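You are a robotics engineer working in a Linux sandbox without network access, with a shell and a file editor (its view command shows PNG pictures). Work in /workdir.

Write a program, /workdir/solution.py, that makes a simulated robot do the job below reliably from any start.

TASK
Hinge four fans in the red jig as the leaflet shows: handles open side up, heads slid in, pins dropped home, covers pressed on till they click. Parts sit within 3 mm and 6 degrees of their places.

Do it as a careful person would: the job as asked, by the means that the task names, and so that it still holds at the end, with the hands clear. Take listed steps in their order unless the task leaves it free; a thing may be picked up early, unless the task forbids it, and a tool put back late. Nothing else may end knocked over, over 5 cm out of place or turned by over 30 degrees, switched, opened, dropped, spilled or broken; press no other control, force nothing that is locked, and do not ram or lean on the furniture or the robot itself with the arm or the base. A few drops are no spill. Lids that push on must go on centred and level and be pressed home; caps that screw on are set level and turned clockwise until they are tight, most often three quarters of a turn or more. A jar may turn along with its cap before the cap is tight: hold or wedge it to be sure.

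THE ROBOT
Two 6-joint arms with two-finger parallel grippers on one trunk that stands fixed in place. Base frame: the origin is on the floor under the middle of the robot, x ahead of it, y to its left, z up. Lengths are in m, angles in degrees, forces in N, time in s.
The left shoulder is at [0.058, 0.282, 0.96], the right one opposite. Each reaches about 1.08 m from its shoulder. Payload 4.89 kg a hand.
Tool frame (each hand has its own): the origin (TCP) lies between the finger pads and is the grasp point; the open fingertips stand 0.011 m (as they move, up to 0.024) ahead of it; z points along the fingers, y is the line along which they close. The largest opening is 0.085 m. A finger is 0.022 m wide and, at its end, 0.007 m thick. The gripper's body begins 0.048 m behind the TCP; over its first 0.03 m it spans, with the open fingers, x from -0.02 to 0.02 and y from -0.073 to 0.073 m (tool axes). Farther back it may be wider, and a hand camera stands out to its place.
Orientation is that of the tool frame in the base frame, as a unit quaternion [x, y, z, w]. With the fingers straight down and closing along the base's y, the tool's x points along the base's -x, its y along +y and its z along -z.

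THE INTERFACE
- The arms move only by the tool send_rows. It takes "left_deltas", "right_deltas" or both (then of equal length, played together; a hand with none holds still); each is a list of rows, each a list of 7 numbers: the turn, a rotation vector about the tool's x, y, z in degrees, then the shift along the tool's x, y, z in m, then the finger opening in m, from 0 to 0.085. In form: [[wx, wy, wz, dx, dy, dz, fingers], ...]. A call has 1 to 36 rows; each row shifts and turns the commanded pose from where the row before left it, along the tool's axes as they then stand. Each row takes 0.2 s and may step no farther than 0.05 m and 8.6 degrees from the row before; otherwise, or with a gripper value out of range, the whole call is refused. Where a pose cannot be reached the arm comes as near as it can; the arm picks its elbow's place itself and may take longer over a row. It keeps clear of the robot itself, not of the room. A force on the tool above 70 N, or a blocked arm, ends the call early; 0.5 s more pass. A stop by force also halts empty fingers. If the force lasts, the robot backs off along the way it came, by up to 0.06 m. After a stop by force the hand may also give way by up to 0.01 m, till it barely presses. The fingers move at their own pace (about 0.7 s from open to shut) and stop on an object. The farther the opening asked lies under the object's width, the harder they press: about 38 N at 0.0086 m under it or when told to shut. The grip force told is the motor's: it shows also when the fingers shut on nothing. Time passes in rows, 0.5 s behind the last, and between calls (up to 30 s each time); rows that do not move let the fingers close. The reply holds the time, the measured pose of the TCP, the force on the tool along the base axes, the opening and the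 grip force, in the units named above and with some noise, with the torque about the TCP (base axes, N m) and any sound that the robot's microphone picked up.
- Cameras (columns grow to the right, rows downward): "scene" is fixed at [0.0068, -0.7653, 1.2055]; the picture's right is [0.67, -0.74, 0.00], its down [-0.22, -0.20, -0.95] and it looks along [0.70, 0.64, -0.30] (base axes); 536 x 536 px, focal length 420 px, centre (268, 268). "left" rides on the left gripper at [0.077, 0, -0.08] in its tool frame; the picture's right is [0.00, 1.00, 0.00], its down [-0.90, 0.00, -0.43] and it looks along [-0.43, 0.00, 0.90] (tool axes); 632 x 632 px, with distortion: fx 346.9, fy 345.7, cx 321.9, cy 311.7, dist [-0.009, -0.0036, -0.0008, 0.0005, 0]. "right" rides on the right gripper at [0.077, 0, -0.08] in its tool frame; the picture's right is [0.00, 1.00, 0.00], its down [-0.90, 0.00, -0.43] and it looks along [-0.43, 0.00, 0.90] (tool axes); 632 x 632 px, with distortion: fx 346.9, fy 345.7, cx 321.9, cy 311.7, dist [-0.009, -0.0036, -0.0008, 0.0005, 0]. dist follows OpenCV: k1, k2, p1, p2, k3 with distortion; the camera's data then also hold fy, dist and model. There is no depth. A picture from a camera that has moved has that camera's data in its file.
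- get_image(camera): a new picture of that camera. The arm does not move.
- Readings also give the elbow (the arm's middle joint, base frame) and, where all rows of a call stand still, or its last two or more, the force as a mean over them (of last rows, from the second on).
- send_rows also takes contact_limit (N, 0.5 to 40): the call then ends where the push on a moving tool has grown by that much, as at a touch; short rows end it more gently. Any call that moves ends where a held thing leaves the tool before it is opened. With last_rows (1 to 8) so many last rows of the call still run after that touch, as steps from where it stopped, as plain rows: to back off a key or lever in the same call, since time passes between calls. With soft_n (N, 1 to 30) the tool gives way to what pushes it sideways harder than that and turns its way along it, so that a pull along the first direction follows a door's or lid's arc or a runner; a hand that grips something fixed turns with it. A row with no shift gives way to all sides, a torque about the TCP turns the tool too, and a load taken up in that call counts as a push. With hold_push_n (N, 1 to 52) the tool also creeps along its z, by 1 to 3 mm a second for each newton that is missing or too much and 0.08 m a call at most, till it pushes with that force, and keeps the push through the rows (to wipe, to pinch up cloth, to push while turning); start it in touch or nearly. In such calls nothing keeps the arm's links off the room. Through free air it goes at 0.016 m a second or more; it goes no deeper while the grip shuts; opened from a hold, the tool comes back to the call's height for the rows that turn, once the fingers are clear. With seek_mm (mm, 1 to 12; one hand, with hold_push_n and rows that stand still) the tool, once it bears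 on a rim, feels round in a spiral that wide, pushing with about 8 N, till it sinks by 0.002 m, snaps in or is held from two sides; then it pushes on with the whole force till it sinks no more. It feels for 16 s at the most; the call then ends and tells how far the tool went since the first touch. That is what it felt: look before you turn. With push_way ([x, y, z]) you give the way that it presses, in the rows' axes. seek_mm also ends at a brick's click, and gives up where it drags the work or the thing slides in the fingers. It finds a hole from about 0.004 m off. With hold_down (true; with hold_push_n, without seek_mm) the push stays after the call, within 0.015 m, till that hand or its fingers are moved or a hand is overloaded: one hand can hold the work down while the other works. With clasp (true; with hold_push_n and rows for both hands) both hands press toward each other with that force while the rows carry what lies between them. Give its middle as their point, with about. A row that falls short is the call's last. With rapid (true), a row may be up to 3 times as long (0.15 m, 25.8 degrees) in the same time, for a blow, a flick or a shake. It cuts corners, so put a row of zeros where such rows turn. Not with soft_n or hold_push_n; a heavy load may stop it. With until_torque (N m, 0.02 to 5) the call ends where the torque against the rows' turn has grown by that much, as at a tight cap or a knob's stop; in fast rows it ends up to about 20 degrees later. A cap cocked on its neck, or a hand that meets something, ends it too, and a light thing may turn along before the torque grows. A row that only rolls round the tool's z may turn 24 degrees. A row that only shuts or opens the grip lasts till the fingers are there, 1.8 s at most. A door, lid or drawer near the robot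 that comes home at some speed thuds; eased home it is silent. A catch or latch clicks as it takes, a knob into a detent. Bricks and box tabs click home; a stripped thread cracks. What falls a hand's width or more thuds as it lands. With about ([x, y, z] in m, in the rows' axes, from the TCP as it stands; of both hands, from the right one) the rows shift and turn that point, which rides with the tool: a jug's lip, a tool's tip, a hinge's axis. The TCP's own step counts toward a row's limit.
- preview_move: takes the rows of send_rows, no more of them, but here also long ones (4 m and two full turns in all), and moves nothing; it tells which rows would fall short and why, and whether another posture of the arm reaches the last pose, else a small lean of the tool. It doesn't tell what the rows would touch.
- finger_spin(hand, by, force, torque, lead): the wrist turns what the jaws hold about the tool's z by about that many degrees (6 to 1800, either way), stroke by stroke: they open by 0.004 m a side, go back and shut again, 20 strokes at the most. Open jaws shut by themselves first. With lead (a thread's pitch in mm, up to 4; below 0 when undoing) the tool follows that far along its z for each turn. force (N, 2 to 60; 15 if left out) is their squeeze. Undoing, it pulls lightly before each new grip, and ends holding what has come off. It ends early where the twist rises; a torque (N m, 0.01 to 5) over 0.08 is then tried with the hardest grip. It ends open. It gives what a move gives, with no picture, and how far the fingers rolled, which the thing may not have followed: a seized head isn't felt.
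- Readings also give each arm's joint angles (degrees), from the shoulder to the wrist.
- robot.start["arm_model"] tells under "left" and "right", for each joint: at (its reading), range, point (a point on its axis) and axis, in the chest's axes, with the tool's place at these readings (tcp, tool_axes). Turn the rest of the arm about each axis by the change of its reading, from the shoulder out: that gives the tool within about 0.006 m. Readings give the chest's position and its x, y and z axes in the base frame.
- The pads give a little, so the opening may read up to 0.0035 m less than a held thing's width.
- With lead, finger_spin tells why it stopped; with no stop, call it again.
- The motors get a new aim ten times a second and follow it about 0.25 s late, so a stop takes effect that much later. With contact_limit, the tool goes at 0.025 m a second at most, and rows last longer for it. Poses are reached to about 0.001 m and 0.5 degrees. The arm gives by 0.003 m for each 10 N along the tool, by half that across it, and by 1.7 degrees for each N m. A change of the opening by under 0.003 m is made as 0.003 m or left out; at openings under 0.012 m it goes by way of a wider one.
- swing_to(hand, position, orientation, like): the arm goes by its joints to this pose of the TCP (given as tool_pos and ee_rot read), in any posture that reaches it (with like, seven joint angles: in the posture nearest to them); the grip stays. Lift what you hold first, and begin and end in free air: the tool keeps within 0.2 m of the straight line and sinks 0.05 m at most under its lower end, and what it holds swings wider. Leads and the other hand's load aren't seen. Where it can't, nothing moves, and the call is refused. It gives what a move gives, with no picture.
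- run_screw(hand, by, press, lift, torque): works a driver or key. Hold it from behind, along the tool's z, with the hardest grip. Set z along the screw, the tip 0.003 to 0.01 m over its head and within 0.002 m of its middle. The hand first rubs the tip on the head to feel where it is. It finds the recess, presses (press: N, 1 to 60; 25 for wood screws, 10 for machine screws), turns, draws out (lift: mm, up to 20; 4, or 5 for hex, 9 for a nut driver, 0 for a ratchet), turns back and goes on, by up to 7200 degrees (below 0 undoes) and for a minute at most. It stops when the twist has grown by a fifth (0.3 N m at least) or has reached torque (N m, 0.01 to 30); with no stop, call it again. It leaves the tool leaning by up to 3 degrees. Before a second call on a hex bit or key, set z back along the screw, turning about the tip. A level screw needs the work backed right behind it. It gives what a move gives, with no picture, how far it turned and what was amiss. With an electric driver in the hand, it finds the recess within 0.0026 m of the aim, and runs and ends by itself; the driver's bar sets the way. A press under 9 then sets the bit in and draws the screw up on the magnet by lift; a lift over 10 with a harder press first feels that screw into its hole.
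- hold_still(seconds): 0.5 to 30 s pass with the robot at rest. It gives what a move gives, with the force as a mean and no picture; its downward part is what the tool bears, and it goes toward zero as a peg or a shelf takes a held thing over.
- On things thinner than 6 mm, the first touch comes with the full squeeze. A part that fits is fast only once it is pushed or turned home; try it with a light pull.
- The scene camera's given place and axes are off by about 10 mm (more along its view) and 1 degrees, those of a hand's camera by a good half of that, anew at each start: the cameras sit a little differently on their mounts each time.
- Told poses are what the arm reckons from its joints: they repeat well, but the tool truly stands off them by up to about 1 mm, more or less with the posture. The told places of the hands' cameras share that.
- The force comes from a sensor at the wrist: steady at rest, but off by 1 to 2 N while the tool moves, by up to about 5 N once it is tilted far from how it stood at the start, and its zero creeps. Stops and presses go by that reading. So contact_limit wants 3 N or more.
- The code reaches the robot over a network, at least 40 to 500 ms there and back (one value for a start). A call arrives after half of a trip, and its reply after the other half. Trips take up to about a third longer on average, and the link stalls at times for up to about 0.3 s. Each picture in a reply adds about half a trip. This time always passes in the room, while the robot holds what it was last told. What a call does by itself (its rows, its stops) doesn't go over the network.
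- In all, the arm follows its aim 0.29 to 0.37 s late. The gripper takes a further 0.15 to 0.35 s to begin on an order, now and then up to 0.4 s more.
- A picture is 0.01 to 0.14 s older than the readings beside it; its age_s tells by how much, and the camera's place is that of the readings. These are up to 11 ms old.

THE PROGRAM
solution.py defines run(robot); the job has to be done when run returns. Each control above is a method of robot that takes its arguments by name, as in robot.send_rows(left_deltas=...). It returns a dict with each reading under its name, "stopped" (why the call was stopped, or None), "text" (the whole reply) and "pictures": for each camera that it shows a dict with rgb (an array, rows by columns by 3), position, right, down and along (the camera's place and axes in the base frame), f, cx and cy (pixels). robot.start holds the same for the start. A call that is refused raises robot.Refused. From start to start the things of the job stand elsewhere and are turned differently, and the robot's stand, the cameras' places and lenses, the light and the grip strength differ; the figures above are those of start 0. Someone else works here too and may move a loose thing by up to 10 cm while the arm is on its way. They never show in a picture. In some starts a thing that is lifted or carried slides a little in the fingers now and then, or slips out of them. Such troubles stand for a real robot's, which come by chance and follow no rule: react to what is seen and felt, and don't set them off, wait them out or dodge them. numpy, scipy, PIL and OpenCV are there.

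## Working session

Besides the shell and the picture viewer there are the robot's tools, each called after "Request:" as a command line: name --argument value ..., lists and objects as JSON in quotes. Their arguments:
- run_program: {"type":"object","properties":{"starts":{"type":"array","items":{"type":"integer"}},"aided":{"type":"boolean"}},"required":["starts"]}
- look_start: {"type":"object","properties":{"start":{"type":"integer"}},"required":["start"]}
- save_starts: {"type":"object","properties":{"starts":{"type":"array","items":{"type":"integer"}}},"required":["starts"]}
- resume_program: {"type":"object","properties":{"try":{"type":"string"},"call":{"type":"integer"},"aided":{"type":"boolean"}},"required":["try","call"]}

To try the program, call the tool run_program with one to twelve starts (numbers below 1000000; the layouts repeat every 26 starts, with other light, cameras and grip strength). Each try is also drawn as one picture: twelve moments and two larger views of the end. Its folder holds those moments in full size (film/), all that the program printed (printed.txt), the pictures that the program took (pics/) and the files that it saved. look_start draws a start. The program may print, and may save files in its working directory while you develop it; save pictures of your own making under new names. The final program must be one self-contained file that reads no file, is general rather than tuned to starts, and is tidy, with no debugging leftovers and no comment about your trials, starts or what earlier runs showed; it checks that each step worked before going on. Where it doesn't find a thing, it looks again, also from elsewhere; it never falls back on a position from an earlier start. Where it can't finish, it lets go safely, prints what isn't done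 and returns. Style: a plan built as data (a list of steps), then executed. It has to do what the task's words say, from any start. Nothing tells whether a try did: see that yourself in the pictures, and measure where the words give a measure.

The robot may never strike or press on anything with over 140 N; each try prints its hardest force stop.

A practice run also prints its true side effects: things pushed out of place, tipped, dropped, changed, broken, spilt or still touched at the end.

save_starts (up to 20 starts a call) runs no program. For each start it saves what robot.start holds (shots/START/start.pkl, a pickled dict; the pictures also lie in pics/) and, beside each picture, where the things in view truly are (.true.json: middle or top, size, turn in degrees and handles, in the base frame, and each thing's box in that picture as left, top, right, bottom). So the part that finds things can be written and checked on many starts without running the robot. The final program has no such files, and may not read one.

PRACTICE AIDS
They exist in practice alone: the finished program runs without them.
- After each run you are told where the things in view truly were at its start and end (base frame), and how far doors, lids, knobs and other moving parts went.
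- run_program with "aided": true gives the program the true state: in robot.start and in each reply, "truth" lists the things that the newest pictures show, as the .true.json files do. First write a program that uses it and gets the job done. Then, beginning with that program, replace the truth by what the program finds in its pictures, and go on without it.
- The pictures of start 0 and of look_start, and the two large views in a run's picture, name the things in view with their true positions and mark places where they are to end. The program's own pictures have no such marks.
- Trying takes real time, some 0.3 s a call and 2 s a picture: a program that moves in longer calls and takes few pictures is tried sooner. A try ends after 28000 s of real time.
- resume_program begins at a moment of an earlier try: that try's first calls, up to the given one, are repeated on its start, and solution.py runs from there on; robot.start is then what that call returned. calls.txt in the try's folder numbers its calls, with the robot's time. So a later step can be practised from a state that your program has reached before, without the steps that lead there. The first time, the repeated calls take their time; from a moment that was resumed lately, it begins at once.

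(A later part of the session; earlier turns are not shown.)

```bash
cd /workdir; cat > dev/base.py <<'E'
import numpy as np, cv2, pickle, time
from scipy.spatial.transform import Rotation as Ro
np.set_printoptions(precision=4,suppress=True,linewidth=200)
DOWN=np.diag([-1.,1.,-1.])
def rz(a): return Ro.from_euler('z',a,degrees=True).as_matrix()
def ry(a): return Ro.from_euler('y',a,degrees=True).as_matrix()
def rx(a): return Ro.from_euler('x',a,degrees=True).as_matrix()
CAM_T=np.array([0.077,0,-0.0795]); 
class Bot:
    def __init__(s,robot):
        s.r=robot; s.last=robot.start; s.grip={h:float(min(0.085,robot.start[h+'_grip_width'])) for h in('left','right')}; s.log=[]
    def pose(s,h):
        return np.array(s.last[h+'_tool_pos']),Ro.from_quat(s.last[h+'_ee_rot']).as_matrix()
    def rows(s,h,p1,R1,g,step=0.04,astep=8.0):
        p0,R0=s.pose(h); p1=np.array(p1,float)
        w=Ro.from_matrix(R0.T@R1).as_rotvec()
        n=max(1,int(np.ceil(max(np.linalg.norm(p1-p0)/step,np.degrees(np.linalg.norm(w))/astep))))
        out=[]
        for i in range(n):
            Ri=R0@Ro.from_rotvec(w*i/n).as_matrix()
            out.append([*np.degrees(w/n),*(Ri.T@(p1-p0)/n),g])
        return [[float(x) for x in r] for r in out]
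    def go(s,h,p,R,g=None,step=0.04,rest=0,verbose=True,**kw):
        if g is not None: s.grip[h]=g
        rows=s.rows(h,p,R,s.grip[h],step)+[[0,0,0,0,0,0,s.grip[h]]]*rest
        for i in range(0,len(rows),36):
            s.last=s.r.send_rows(**{h+'_deltas':rows[i:i+36]},**kw)
            if s.last['stopped']: break
        q,Rq=s.pose(h)
        if verbose: print('go',h,np.array(p),'err mm',(q-p)*1000,'deg',np.degrees(Ro.from_matrix(Rq@R.T).as_rotvec()),'F',s.last[h+'_ft_force'],'w',s.last[h+'_grip_width'],s.last['stopped'],'t',s.last['t'],list(s.last['pictures']))
        return s.last
    def snap(s,h,name):
        r=s.r.get_image(camera=h)
        d=dict(r['pictures'][h]); d['tool']=s.pose(h) if h!='scene' else None; d['name']=name; d['truth']=r.get('truth'); d['keys']=list(r)
        if h+'_tool_pos' in r: d['tool2']=(r[h+'_tool_pos'],r[h+'_ee_rot'])
        s.log.append(d); cv2.imwrite(f'v_{name}.png',d['rgb'][:,:,::-1])
        return d
    def save(s): pickle.dump(s.log,open('log.pkl','wb'))
    def cam_to(s,h,c,R,**kw):
        return s.go(h,np.array(c)-R@CAM_T,R,**kw)
E
cat dev/base.py > solution.py; cat >> solution.py <<'E'
def run(robot):
    b=Bot(robot)
    print(robot.start.keys()); 
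    r=b.go('right',[0.70,-0.17,1.0],DOWN); print(r['text']); b.snap('right','a')
    b.go('right',[0.80,-0.17,1.03],ry(-25)@DOWN,rest=1); b.snap('right','leaf1')
    b.go('right',[0.88,-0.17,1.03],ry(-35)@DOWN,rest=1); b.snap('right','leaf2')
    b.go('right',[0.88,-0.25,1.03],ry(-35)@DOWN,rest=1); b.snap('right','leaf3')
    b.go('right',[0.88,-0.09,1.03],ry(-35)@DOWN,rest=1); b.snap('right','leaf4')
    b.go('right',[0.80,-0.17,0.95],ry(-35)@DOWN,rest=1); b.snap('right','leaf5')
    b.go('right',[0.80,-0.17,0.92],DOWN,rest=1); b.snap('right','jig1')
    b.go('right',[0.80,-0.17,0.92],ry(25)@DOWN,rest=1); b.snap('right','jig2')
    b.go('right',[0.74,-0.24,0.84],DOWN,rest=1); b.snap('right','jig3')
    b.go('right',[0.69,-0.24,0.84],DOWN,rest=1); b.snap('right','pin1')
    b.go('right',[0.69,-0.24,0.90],DOWN,rest=1)
    b.go('right',[0.77,-0.46,0.90],DOWN,rest=1); b.snap('right','head1')
    b.go('right',[0.77,-0.41,0.86],DOWN,rest=1); b.snap('right','head2')
    b.go('right',[0.77,-0.41,0.86],rz(90)@DOWN,rest=1); b.snap('right','head3')
    b.go('right',[0.77,-0.41,0.95],rz(90)@DOWN,rest=1)
    b.go('right',[0.65,-0.35,1.05],DOWN,rest=1)
    b.go('left',[0.74,0.15,0.95],DOWN,rest=1); b.snap('left','cov1')
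    b.go('left',[0.74,0.15,0.82],DOWN,rest=1); b.snap('left','cov2')
    b.go('left',[0.74,0.15,0.82],rz(-80)@DOWN,rest=1); b.snap('left','cov3')
    b.go('left',[0.80,0.15,0.90],DOWN,rest=1); b.snap('left','han0')
    b.go('left',[0.92,0.12,0.86],DOWN,rest=1); b.snap('left','han1')
    b.go('left',[0.92,0.12,0.86],ry(25)@DOWN,rest=1); b.snap('left','han2')
    b.go('left',[0.92,0.29,0.86],DOWN,rest=1); b.snap('left','han3')
    b.go('left',[1.02,0.20,0.86],DOWN,rest=1); b.snap('left','han4')
    r=robot.get_image(camera='scene'); print(r['text'], r.keys())
    b.save()
E
```

```text
(no output)
```

Request:
run_program --starts '[0]' --aided true

```text
start 0: the program ran to its end; ended at 60 s after 46 calls; force stops 0; side effects: none; picture: runs/004_start0/film.png
truly, at the start (base frame, m): open fan handle middle [0.908, 0.061, 0.779], turned 168.0 degrees; loose fan head middle [0.781, -0.412, 0.792], turned -2.0 degrees; hinge pin middle [0.685, -0.184, 0.78], turned -80.0 degrees; open fan handle middle [0.914, 0.118, 0.779], turned 0.0 degrees; loose fan head middle [0.906, -0.418, 0.792], turned -2.0 degrees; hinge pin middle [0.691, -0.224, 0.78], turned -80.0 degrees; open fan handle middle [1.023, 0.201, 0.779], turned 62.0 degrees; loose fan head middle [0.778, -0.502, 0.792], turned -2.0 degrees; hinge pin middle [0.698, -0.263, 0.78], turned -80.0 degrees; open fan handle middle [0.918, 0.305, 0.779], turned 175.0 degrees; loose fan head middle [0.902, -0.508, 0.792], turned -2.0 degrees; hinge pin middle [0.705, -0.303, 0.78], turned -80.0 degrees; grey handle cover middle [0.739, 0.076, 0.774], turned 2.0 degrees; grey handle cover middle [0.738, 0.127, 0.774], turned 2.0 degrees; grey handle cover middle [0.736, 0.178,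 0.774], turned 2.0 degrees; grey handle cover middle [0.735, 0.229, 0.774], turned 1.0 degrees
truly, at the end (base frame, m): open fan handle middle [0.908, 0.061, 0.779], turned 168.0 degrees; loose fan head middle [0.781, -0.412, 0.792], turned -2.0 degrees; hinge pin middle [0.685, -0.184, 0.78], turned -80.0 degrees; open fan handle middle [0.914, 0.118, 0.779], turned 0.0 degrees; loose fan head middle [0.906, -0.418, 0.792], turned -2.0 degrees; hinge pin middle [0.691, -0.224, 0.78], turned -80.0 degrees; open fan handle middle [1.023, 0.201, 0.779], turned 62.0 degrees; loose fan head middle [0.778, -0.502, 0.792], turned -2.0 degrees; hinge pin middle [0.698, -0.263, 0.78], turned -80.0 degrees; open fan handle middle [0.918, 0.305, 0.779], turned 175.0 degrees; loose fan head middle [0.902, -0.508, 0.792], turned -2.0 degrees; hinge pin middle [0.705, -0.303, 0.78], turned -80.0 degrees; grey handle cover middle [0.739, 0.076, 0.774], turned 2.0 degrees; grey handle cover middle [0.738, 0.127, 0.774], turned 2.0 degrees; grey handle cover middle [0.736, 0.178, 0.774], turned 2.0 degrees; grey handle cover middle [0.735, 0.229, 0.774], turned 1.0 degrees
truly, parts that move: spray bottle trigger turns from 0 (shut) to 20 (open) degrees: -0 at the start, -0 to -0 on the way, -0 at the end
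.   0.9 -0.4] deg [-0.1842 -0.1662 -0.1783] F [0.8, 0.9, 1.0] w 0.0852 None t 10.7 []
go right [ 0.8  -0.17  0.95] err mm [-0.6 -0.7  0.4] deg [0.259  0.1962 0.322 ] F [0.8, 1.0, 0.7] w 0.0852 None t 13.0 []
go right [ 0.8  -0.17  0.92] err mm [0.6 0.2 0.2] deg [-0.2292  0.2292 -0.2292] F [0.3, -0.3, 0.0] w 0.0852 None t 15.4 []
go right [ 0.8  -0.17  0.92] err mm [-0.3 -0.1 -0.2] deg [ 0.1989 -0.2903 -0.1615] F [-0.5, -0.6, -0.5] w 0.0852 None t 17.6 []
go right [ 0.74 -0.24  0.84] err mm [ 0.5 -0.5  0.4] deg [-0.1146  0.1146  0.1146] F [-0.3, -0.3, 0.1] w 0.0852 None t 19.9 []
go right [ 0.69 -0.24  0.84] err mm [-0.2 -0.7 -0.2] deg [-0.2292  0.1146  0.1146] F [0.0, 0.1, -0.1] w 0.0852 None t 21.8 []
go right [ 0.69 -0.24  0.9 ] err mm [-0.2  0.1  0.3] deg [ 0.2292 -0.1146  0.1146] F [-0.1, -0.1, -0.5] w 0.0852 None t 23.6 []
go right [ 0.77 -0.46  0.9 ] err mm [-0.3 -0.3  0.3] deg [ 0.2292 -0.1146  0.1146] F [0.2, 0.5, -0.2] w 0.0852 None t 25.9 []
go right [ 0.77 -0.41  0.86] err mm [ 0.4  0.6 -0.4] deg [-0.2292  0.3438 -0.3438] F [0.1, -0.3, -0.2] w 0.0852 None t 27.7 []
go right [ 0.77 -0.41  0.86] err mm [-0.1 -0.3 -0.7] deg [-0.081  -0.2431  0.1621] F [-0.2, -0.2, -0.4] w 0.0852 None t 31.5 []
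go right [ 0.77 -0.41  0.95] err mm [-0.5 -0.2  0.5] deg [-0.081  -0.2429  0.081 ] F [0.1, 0.1, 0.1] w 0.0852 None t 33.6 []
go right [ 0.65 -0.35  1.05] err mm [0.8 0.1 0.1] deg [0.     0.2292 0.1146] F [-0.1, -0.1, -0.3] w 0.0852 None t 37.0 []
go left [0.74 0.15 0.95] err mm [-0.4 -0.2 -0.4] deg [0.     0.     0.1146] F [1.3, 0.6, 0.8] w 0.0852 None t 39.5 []
go left [0.74 0.15 0.82] err mm [0.3 0.  0. ] deg [0.     0.1146 0.1146] F [0.5, 0.1, 0.3] w 0.0852 None t 41.7 []
go left [0.74 0.15 0.82] err mm [ 0.2 -0.1  0.3] deg [ 0.0141 -0.1614 -0.4324] F [0.7, 0.1, -0.1] w 0.0852 None t 45.3 []
go left [0.8  0.15 0.9 ] err mm [ 0.3  0.  -0.5] deg [0.     0.     0.3438] F [0.3, -0.6, 0.6] w 0.0852 None t 49.0 []
go left [0.92 0.12 0.86] err mm [-0.4  0.  -0.3] deg [ 0.1146  0.3438 -0.3438] F [0.4, -0.4, 0.8] w 0.0852 None t 51.4 []
go left [0.92 0.12 0.86] err mm [-0.7  0.4 -0.7] deg [  0.0377 -23.9686  -0.3631] F [0.5, 0.2, 0.3] w 0.0852 None t 52.9 []
go left [0.92 0.29 0.86] err mm [-0.7 -0.7 -0.3] deg [-0.2292  0.2292  0.2292] F [0.3, 0.5, 0.4] w 0.0852 None t 56.2 []
go left [1.02 0.2  0.86] err mm [-59.9  53.4   0.7] deg [ 0.1146 -0.3438  0.2292] F [0.3, 0.2, 0.3] w 0.0852 None t 59.0 []
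taken dict_keys(['stopped', 'text', 'taken', 'truth', 'pictures'])
```

```bash
cd /workdir; ls runs/004_start0 runs/004_start0/pics; head -30 runs/004_start0/printed.txt; cat runs/004_start0/calls.txt | head -8
cat > dev/mos.py <<'E'
import sys,cv2,numpy as np
# mos.py out ncols scale files...
out=sys.argv[1]; n=int(sys.argv[2]); sc=float(sys.argv[3]); ims=[]
for f in sys.argv[4:]:
    rot=f.startswith('R:'); f=f[2:] if rot else f
    im=cv2.imread(f)
    if rot: im=im[::-1,::-1].copy()
    im=cv2.resize(im,(int(632*sc),int(632*sc)),interpolation=cv2.INTER_CUBIC if sc>1 else cv2.INTER_AREA)
    cv2.putText(im,f.split('/')[-1],(5,15),0,0.5,(0,255,255),1); ims.append(im)
while len(ims)%n: ims.append(np.zeros_like(ims[0]))
cv2.imwrite(out,np.vstack([np.hstack(ims[i:i+n]) for i in range(0,len(ims),n)]))
E
cd runs/004_start0; python3 ../../dev/mos.py /workdir/dev/o.png 3 1 R:v_leaf1.png R:v_leaf2.png R:v_leaf3.png R:v_leaf4.png R:v_leaf5.png R:v_a.png
```

```text
runs/004_start0:
calls.txt
film
film.png
log.pkl
pics
printed.txt
solution.py
v_a.png
v_cov1.png
v_cov2.png
v_cov3.png
v_han0.png
v_han1.png
v_han2.png
v_han3.png
v_han4.png
v_head1.png
v_head2.png
v_head3.png
v_jig1.png
v_jig2.png
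v_jig3.png
v_leaf1.png
v_leaf2.png
v_leaf3.png
v_leaf4.png
v_leaf5.png
v_pin1.png

runs/004_start0/pics:
000_left.json
000_left.png
000_right.json
000_right.png
000_scene.json
000_scene.png
002_right.json
002_right.png
004_right.json
004_right.png
007_right.json
007_right.png
009_right.json
009_right.png
011_right.json
011_right.png
014_right.json
014_right.png
016_right.json
016_right.png
018_right.json
018_right.png
021_right.json
021_right.png
023_right.json
023_right.png
027_right.json
027_right.png
029_right.json
029_right.png
032_right.json
032_right.png
037_left.json
037_left.png
039_left.json
039_left.png
042_left.json
042_left.png
044_left.json
044_left.png
047_left.json
047_left.png
049_left.json
049_left.png
051_left.json
051_left.png
054_left.json
054_left.png
055_scene.json
055_scene.png
dict_keys(['stopped', 'text', 't', 'left_tool_pos', 'left_ee_rot', 'left_ft_force', 'left_ft_torque', 'left_grip_width', 'left_grip_force', 'left_joint angles', 'left_elbow', 'right_tool_pos', 'right_ee_rot', 'right_ft_force', 'right_ft_torque', 'right_grip_width', 'right_grip_force', 'right_joint angles', 'right_elbow', 'chest position', 'chest axes', 'truth', 'pictures', 'arm_model'])
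go right [ 0.7  -0.17  1.  ] err mm [ 0.3 -0.2 -0.2] deg [ 0.1146  0.     -0.1146] F [-0.1, -0.3, -0.1] w 0.0852 None t 1.8 []
t: 1.8
left_tool_pos: [0.5436, 0.2808, 1.0805]
left_ee_rot: [-0.001, 1.0, -0.001, 0.002]
left_ft_force: [0.6, 0.2, 0.1]
left_ft_torque: [-0.04, 0.05, 0.02]
left_grip_width: 0.0852
left_grip_force: 0.0
left_joint angles: [0.6, -0.4, 0.0, 99.6, 99.4, 89.9, 0.7]
left_elbow: [0.0569, 0.4129, 1.385]
right_tool_pos: [0.7003, -0.1702, 0.9998]
right_ee_rot: [0.001, 1.0, 0.001, 0.0]
right_ft_force: [-0.1, -0.3, -0.1]
right_ft_torque: [0.03, -0.02, 0.0]
right_grip_width: 0.0852
right_grip_force: 0.0
right_joint angles: [10.0, 27.2, 0.0, 77.0, 104.2, 89.9, 10.1]
right_elbow: [0.25, -0.3789, 1.3379]
right joints allow a turn about the tool's z of: [160.0, -180.0]
chest position: [-0.0, 0.0002, 0.9601]
chest axes: [[1.0, 0.0, 0.0001], [0.0, 1.0, -0.0001], [-0.0001, 0.0001, 1.0]]
go right [ 0.8  -0.17  1.03] err mm [-0.5  0.5  0.7] deg [ 0.1366  0.1785 -0.087 ] F [0.2, 0.4, 0.2] w 0.0852 None t 4.0 []
go right [ 0.88 -0.17  1.03] err mm [-0.1  0.1 -0.5] deg [ 0.0059 -0.1662  0.3624] F [0.7, 0.9, 0.2] w 0.0852 None t 6.2 []
go right [ 0.88 -0.25  1.03] err mm [-0.1 -0.3  1. ] deg [-0.1842 -0.1662 -0.1783] F [0.8, 1.5, 0.6] w 0.0852 None t 8.3 []
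go right [ 0.88 -0.09  1.03] err mm [ 0.   0.9 -0.4] deg [-0.1842 -0.1662 -0.1783] F [0.8, 0.9, 1.0] w 0.0852 None t 10.7 []
go right [ 0.8  -0.17  0.95] err mm [-0.6 -0.7  0.4] deg [0.259  0.1962 0.322 ] F [0.8, 1.0, 0.7] w 0.0852 None t 13.0 []
go right [ 0.8  -0.17  0.92] err mm [0.6 0.2 0.2] deg [-0.2292  0.2292 -0.2292] F [0.3, -0.3, 0.0] w 0.0852 None t 15.4 []
go right [ 0.8  -0.17  0.92] err mm [-0.3 -0.1 -0.2] deg [ 0.1989 -0.2903 -0.1615] F [-0.5, -0.6, -0.5] w 0.0852 None t 17.6 []
go right [ 0.74 -0.24  0.84] err mm [ 0.5 -0.5  0.4] deg [-0.1146  0.1146  0.1146] F [-0.3, -0.3, 0.1] w 0.0852 None t 19.9 []
1 1.8 s send_rows
2 2.0 s get_image
3 4.0 s send_rows
4 4.3 s get_image
5 6.2 s send_rows
6 6.5 s get_image
7 8.3 s send_rows
8 8.5 s get_image
```

View /workdir/dev/o.png

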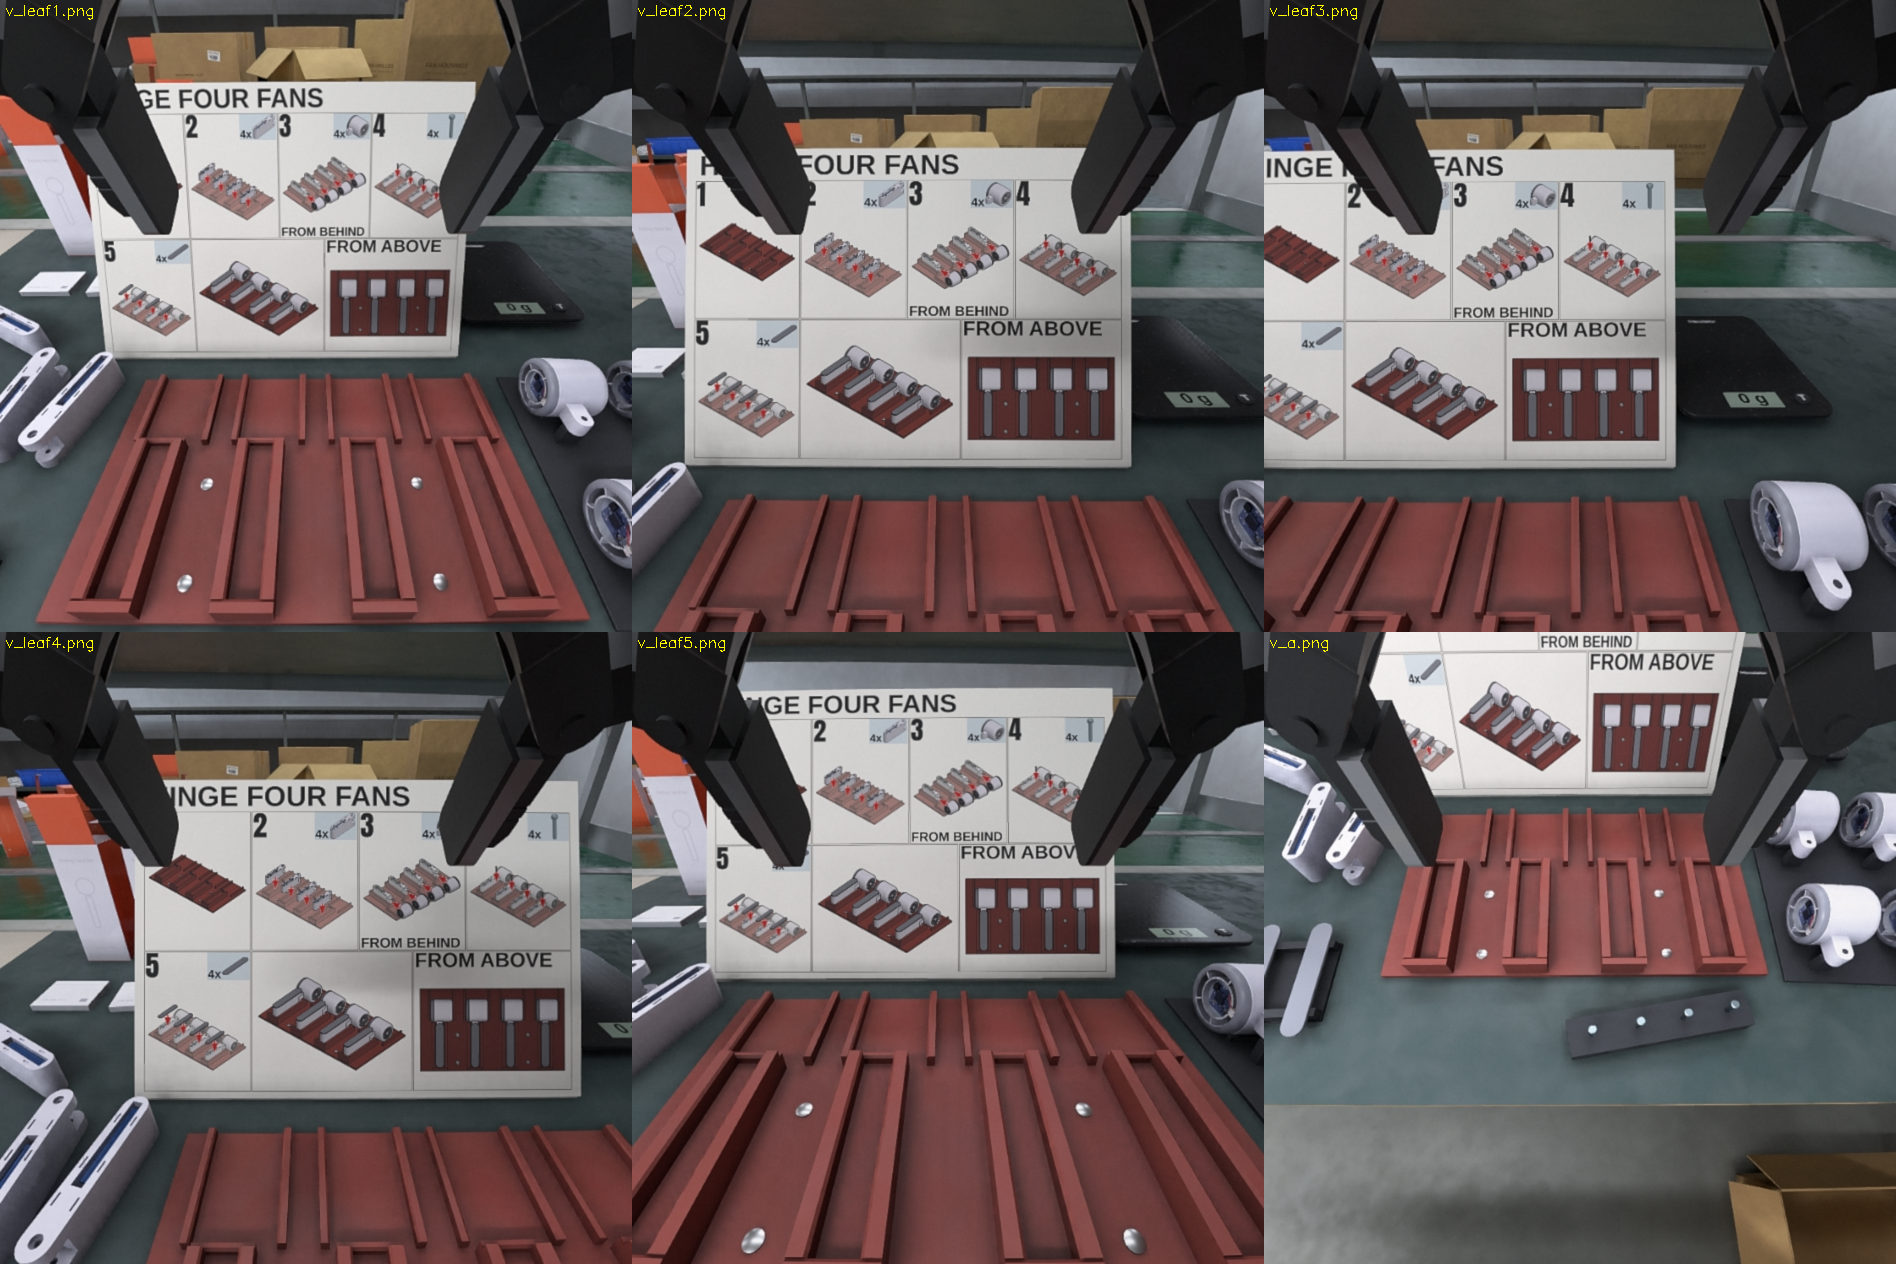

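```bash
cd /workdir/runs/004_start0; python3 ../../dev/mos.py /workdir/dev/o.png 3 1 R:v_jig1.png R:v_jig2.png R:v_jig3.png R:v_pin1.png R:v_head2.png R:v_head3.png;  python3 ../../dev/mos.py /workdir/dev/o2.png 3 1 R:v_cov1.png R:v_cov2.png R:v_cov3.png R:v_han1.png R:v_han3.png R:v_han4.png
```

```text
(no output)
```

View /workdir/dev/o.png

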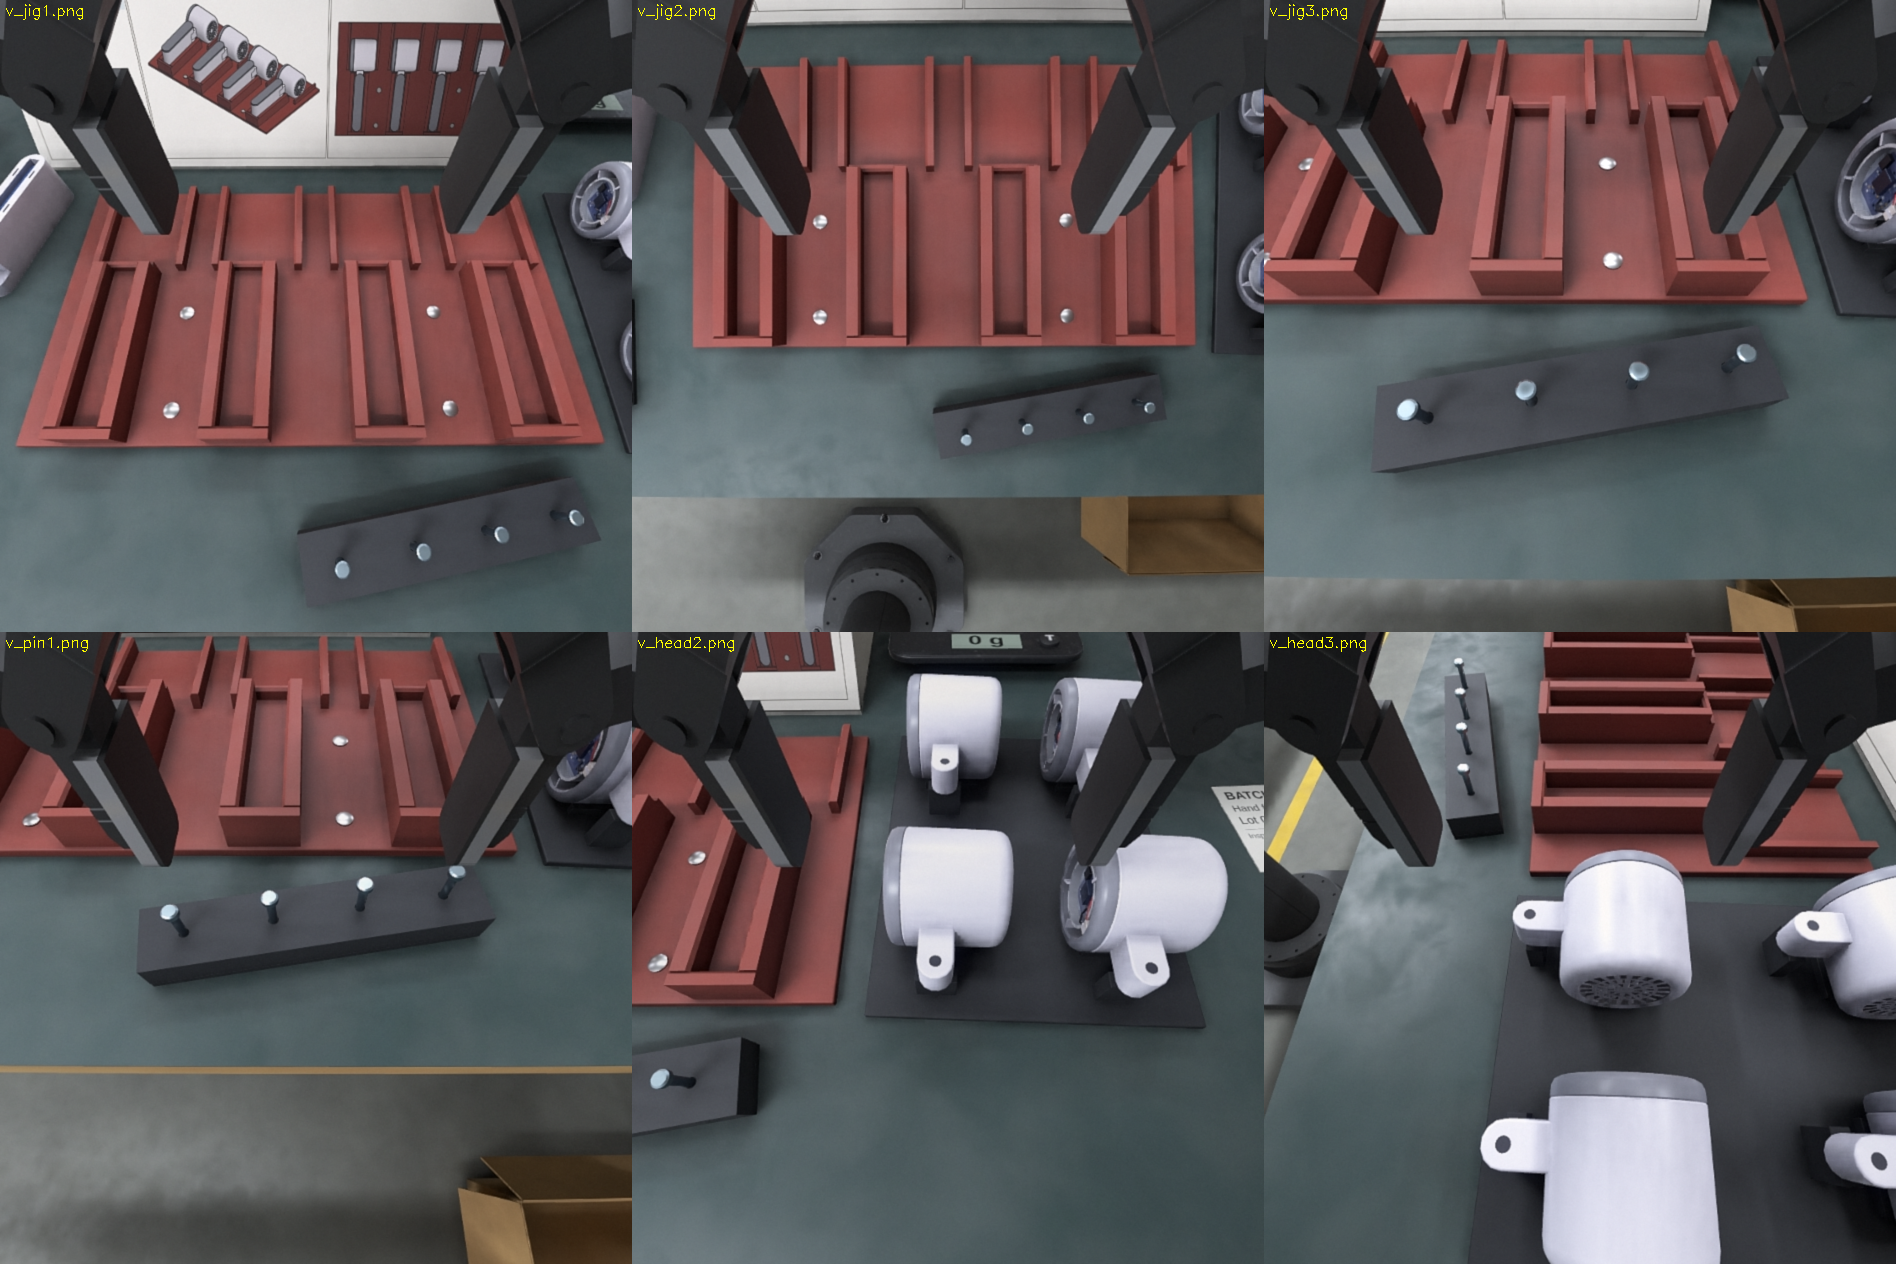

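View /workdir/dev/o2.png

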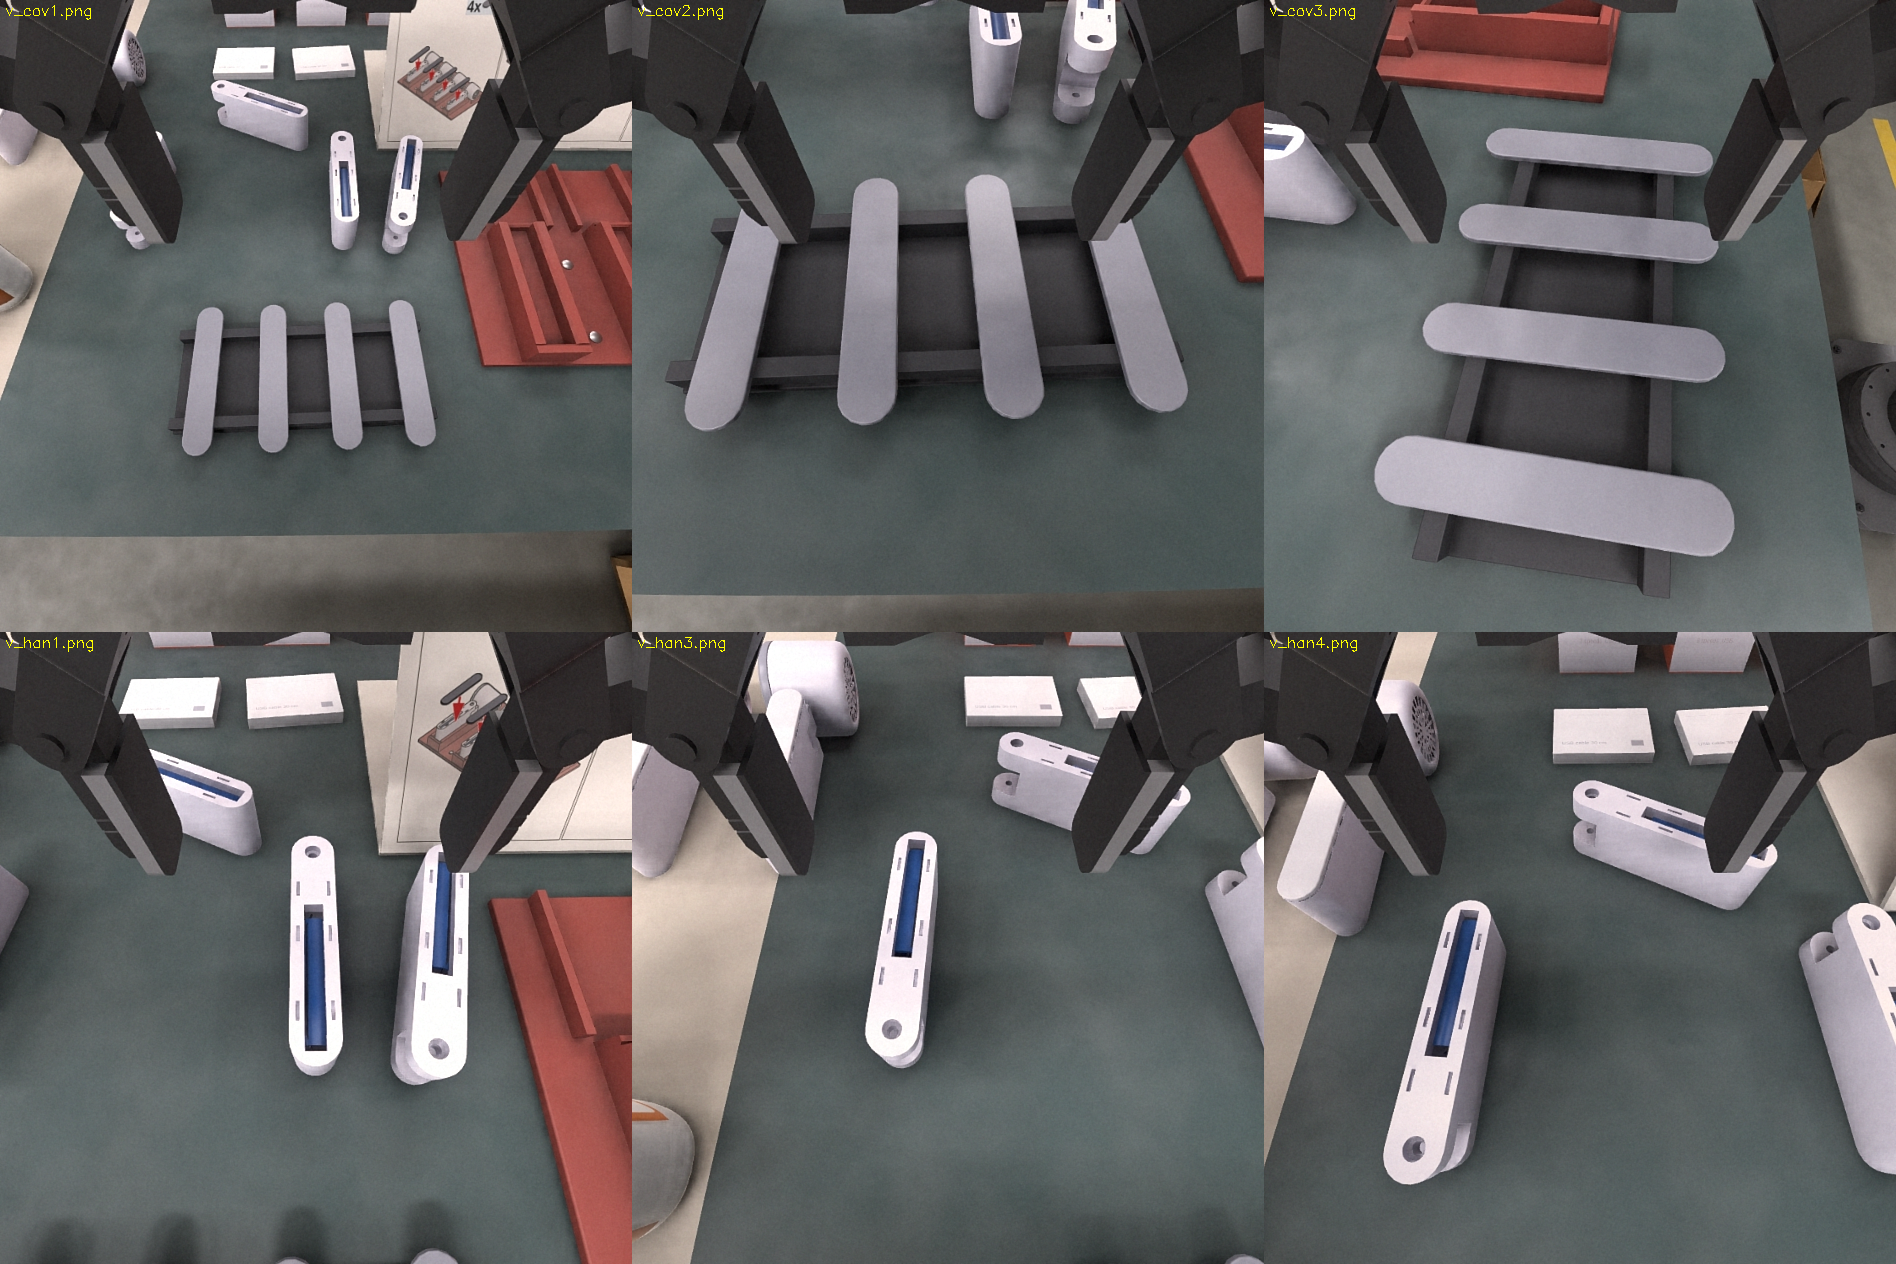

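```bash
cd /workdir/runs/004_start0; python3 -c "
import cv2,numpy as np
im=cv2.imread('v_leaf2.png')[::-1,::-1]
cv2.imwrite('/workdir/dev/o.png',cv2.resize(im[170:470,50:505],None,fx=4,fy=4,interpolation=cv2.INTER_LANCZOS4))
import pickle
L=pickle.load(open('log.pkl','rb'))
print(L[0]['keys'],{k:v for k,v in L[0].items() if k not in('rgb','truth')})
"; tail -3 printed.txt | cut -c1-600
```

```text
['stopped', 'text', 'taken', 'truth', 'pictures'] {'position': array([ 0.6231, -0.1699,  1.079 ]), 'right': array([0.0027, 1.    , 0.0015]), 'down': array([ 0.9023, -0.003 ,  0.431 ]), 'along': array([ 4.310e-01,  1.000e-04, -9.024e-01]), 'f': 346.9, 'cx': 321.9, 'cy': 311.7, 'fy': 345.7, 'dist': array([-0.009 , -0.0036, -0.0008,  0.0005,  0.    ]), 'model': 'radial', 'age_s': 0.118, 'tool': (array([ 0.7003, -0.1702,  0.9998]), array([[-9.999980e-01,  1.999996e-03,  1.999996e-06],
       [ 1.999996e-03,  9.999960e-01,  1.999996e-03],
       [ 1.999996e-06,  1.999996e-03, -9.999980e-01]])), 'name': 'a', 'keys': ['stopped', 'text', 'taken', 'truth', 'pictures']}
go left [0.92 0.29 0.86] err mm [-0.7 -0.7 -0.3] deg [-0.2292  0.2292  0.2292] F [0.3, 0.5, 0.4] w 0.0852 None t 56.2 []
go left [1.02 0.2  0.86] err mm [-59.9  53.4   0.7] deg [ 0.1146 -0.3438  0.2292] F [0.3, 0.2, 0.3] w 0.0852 None t 59.0 []
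taken dict_keys(['stopped', 'text', 'taken', 'truth', 'pictures'])
```

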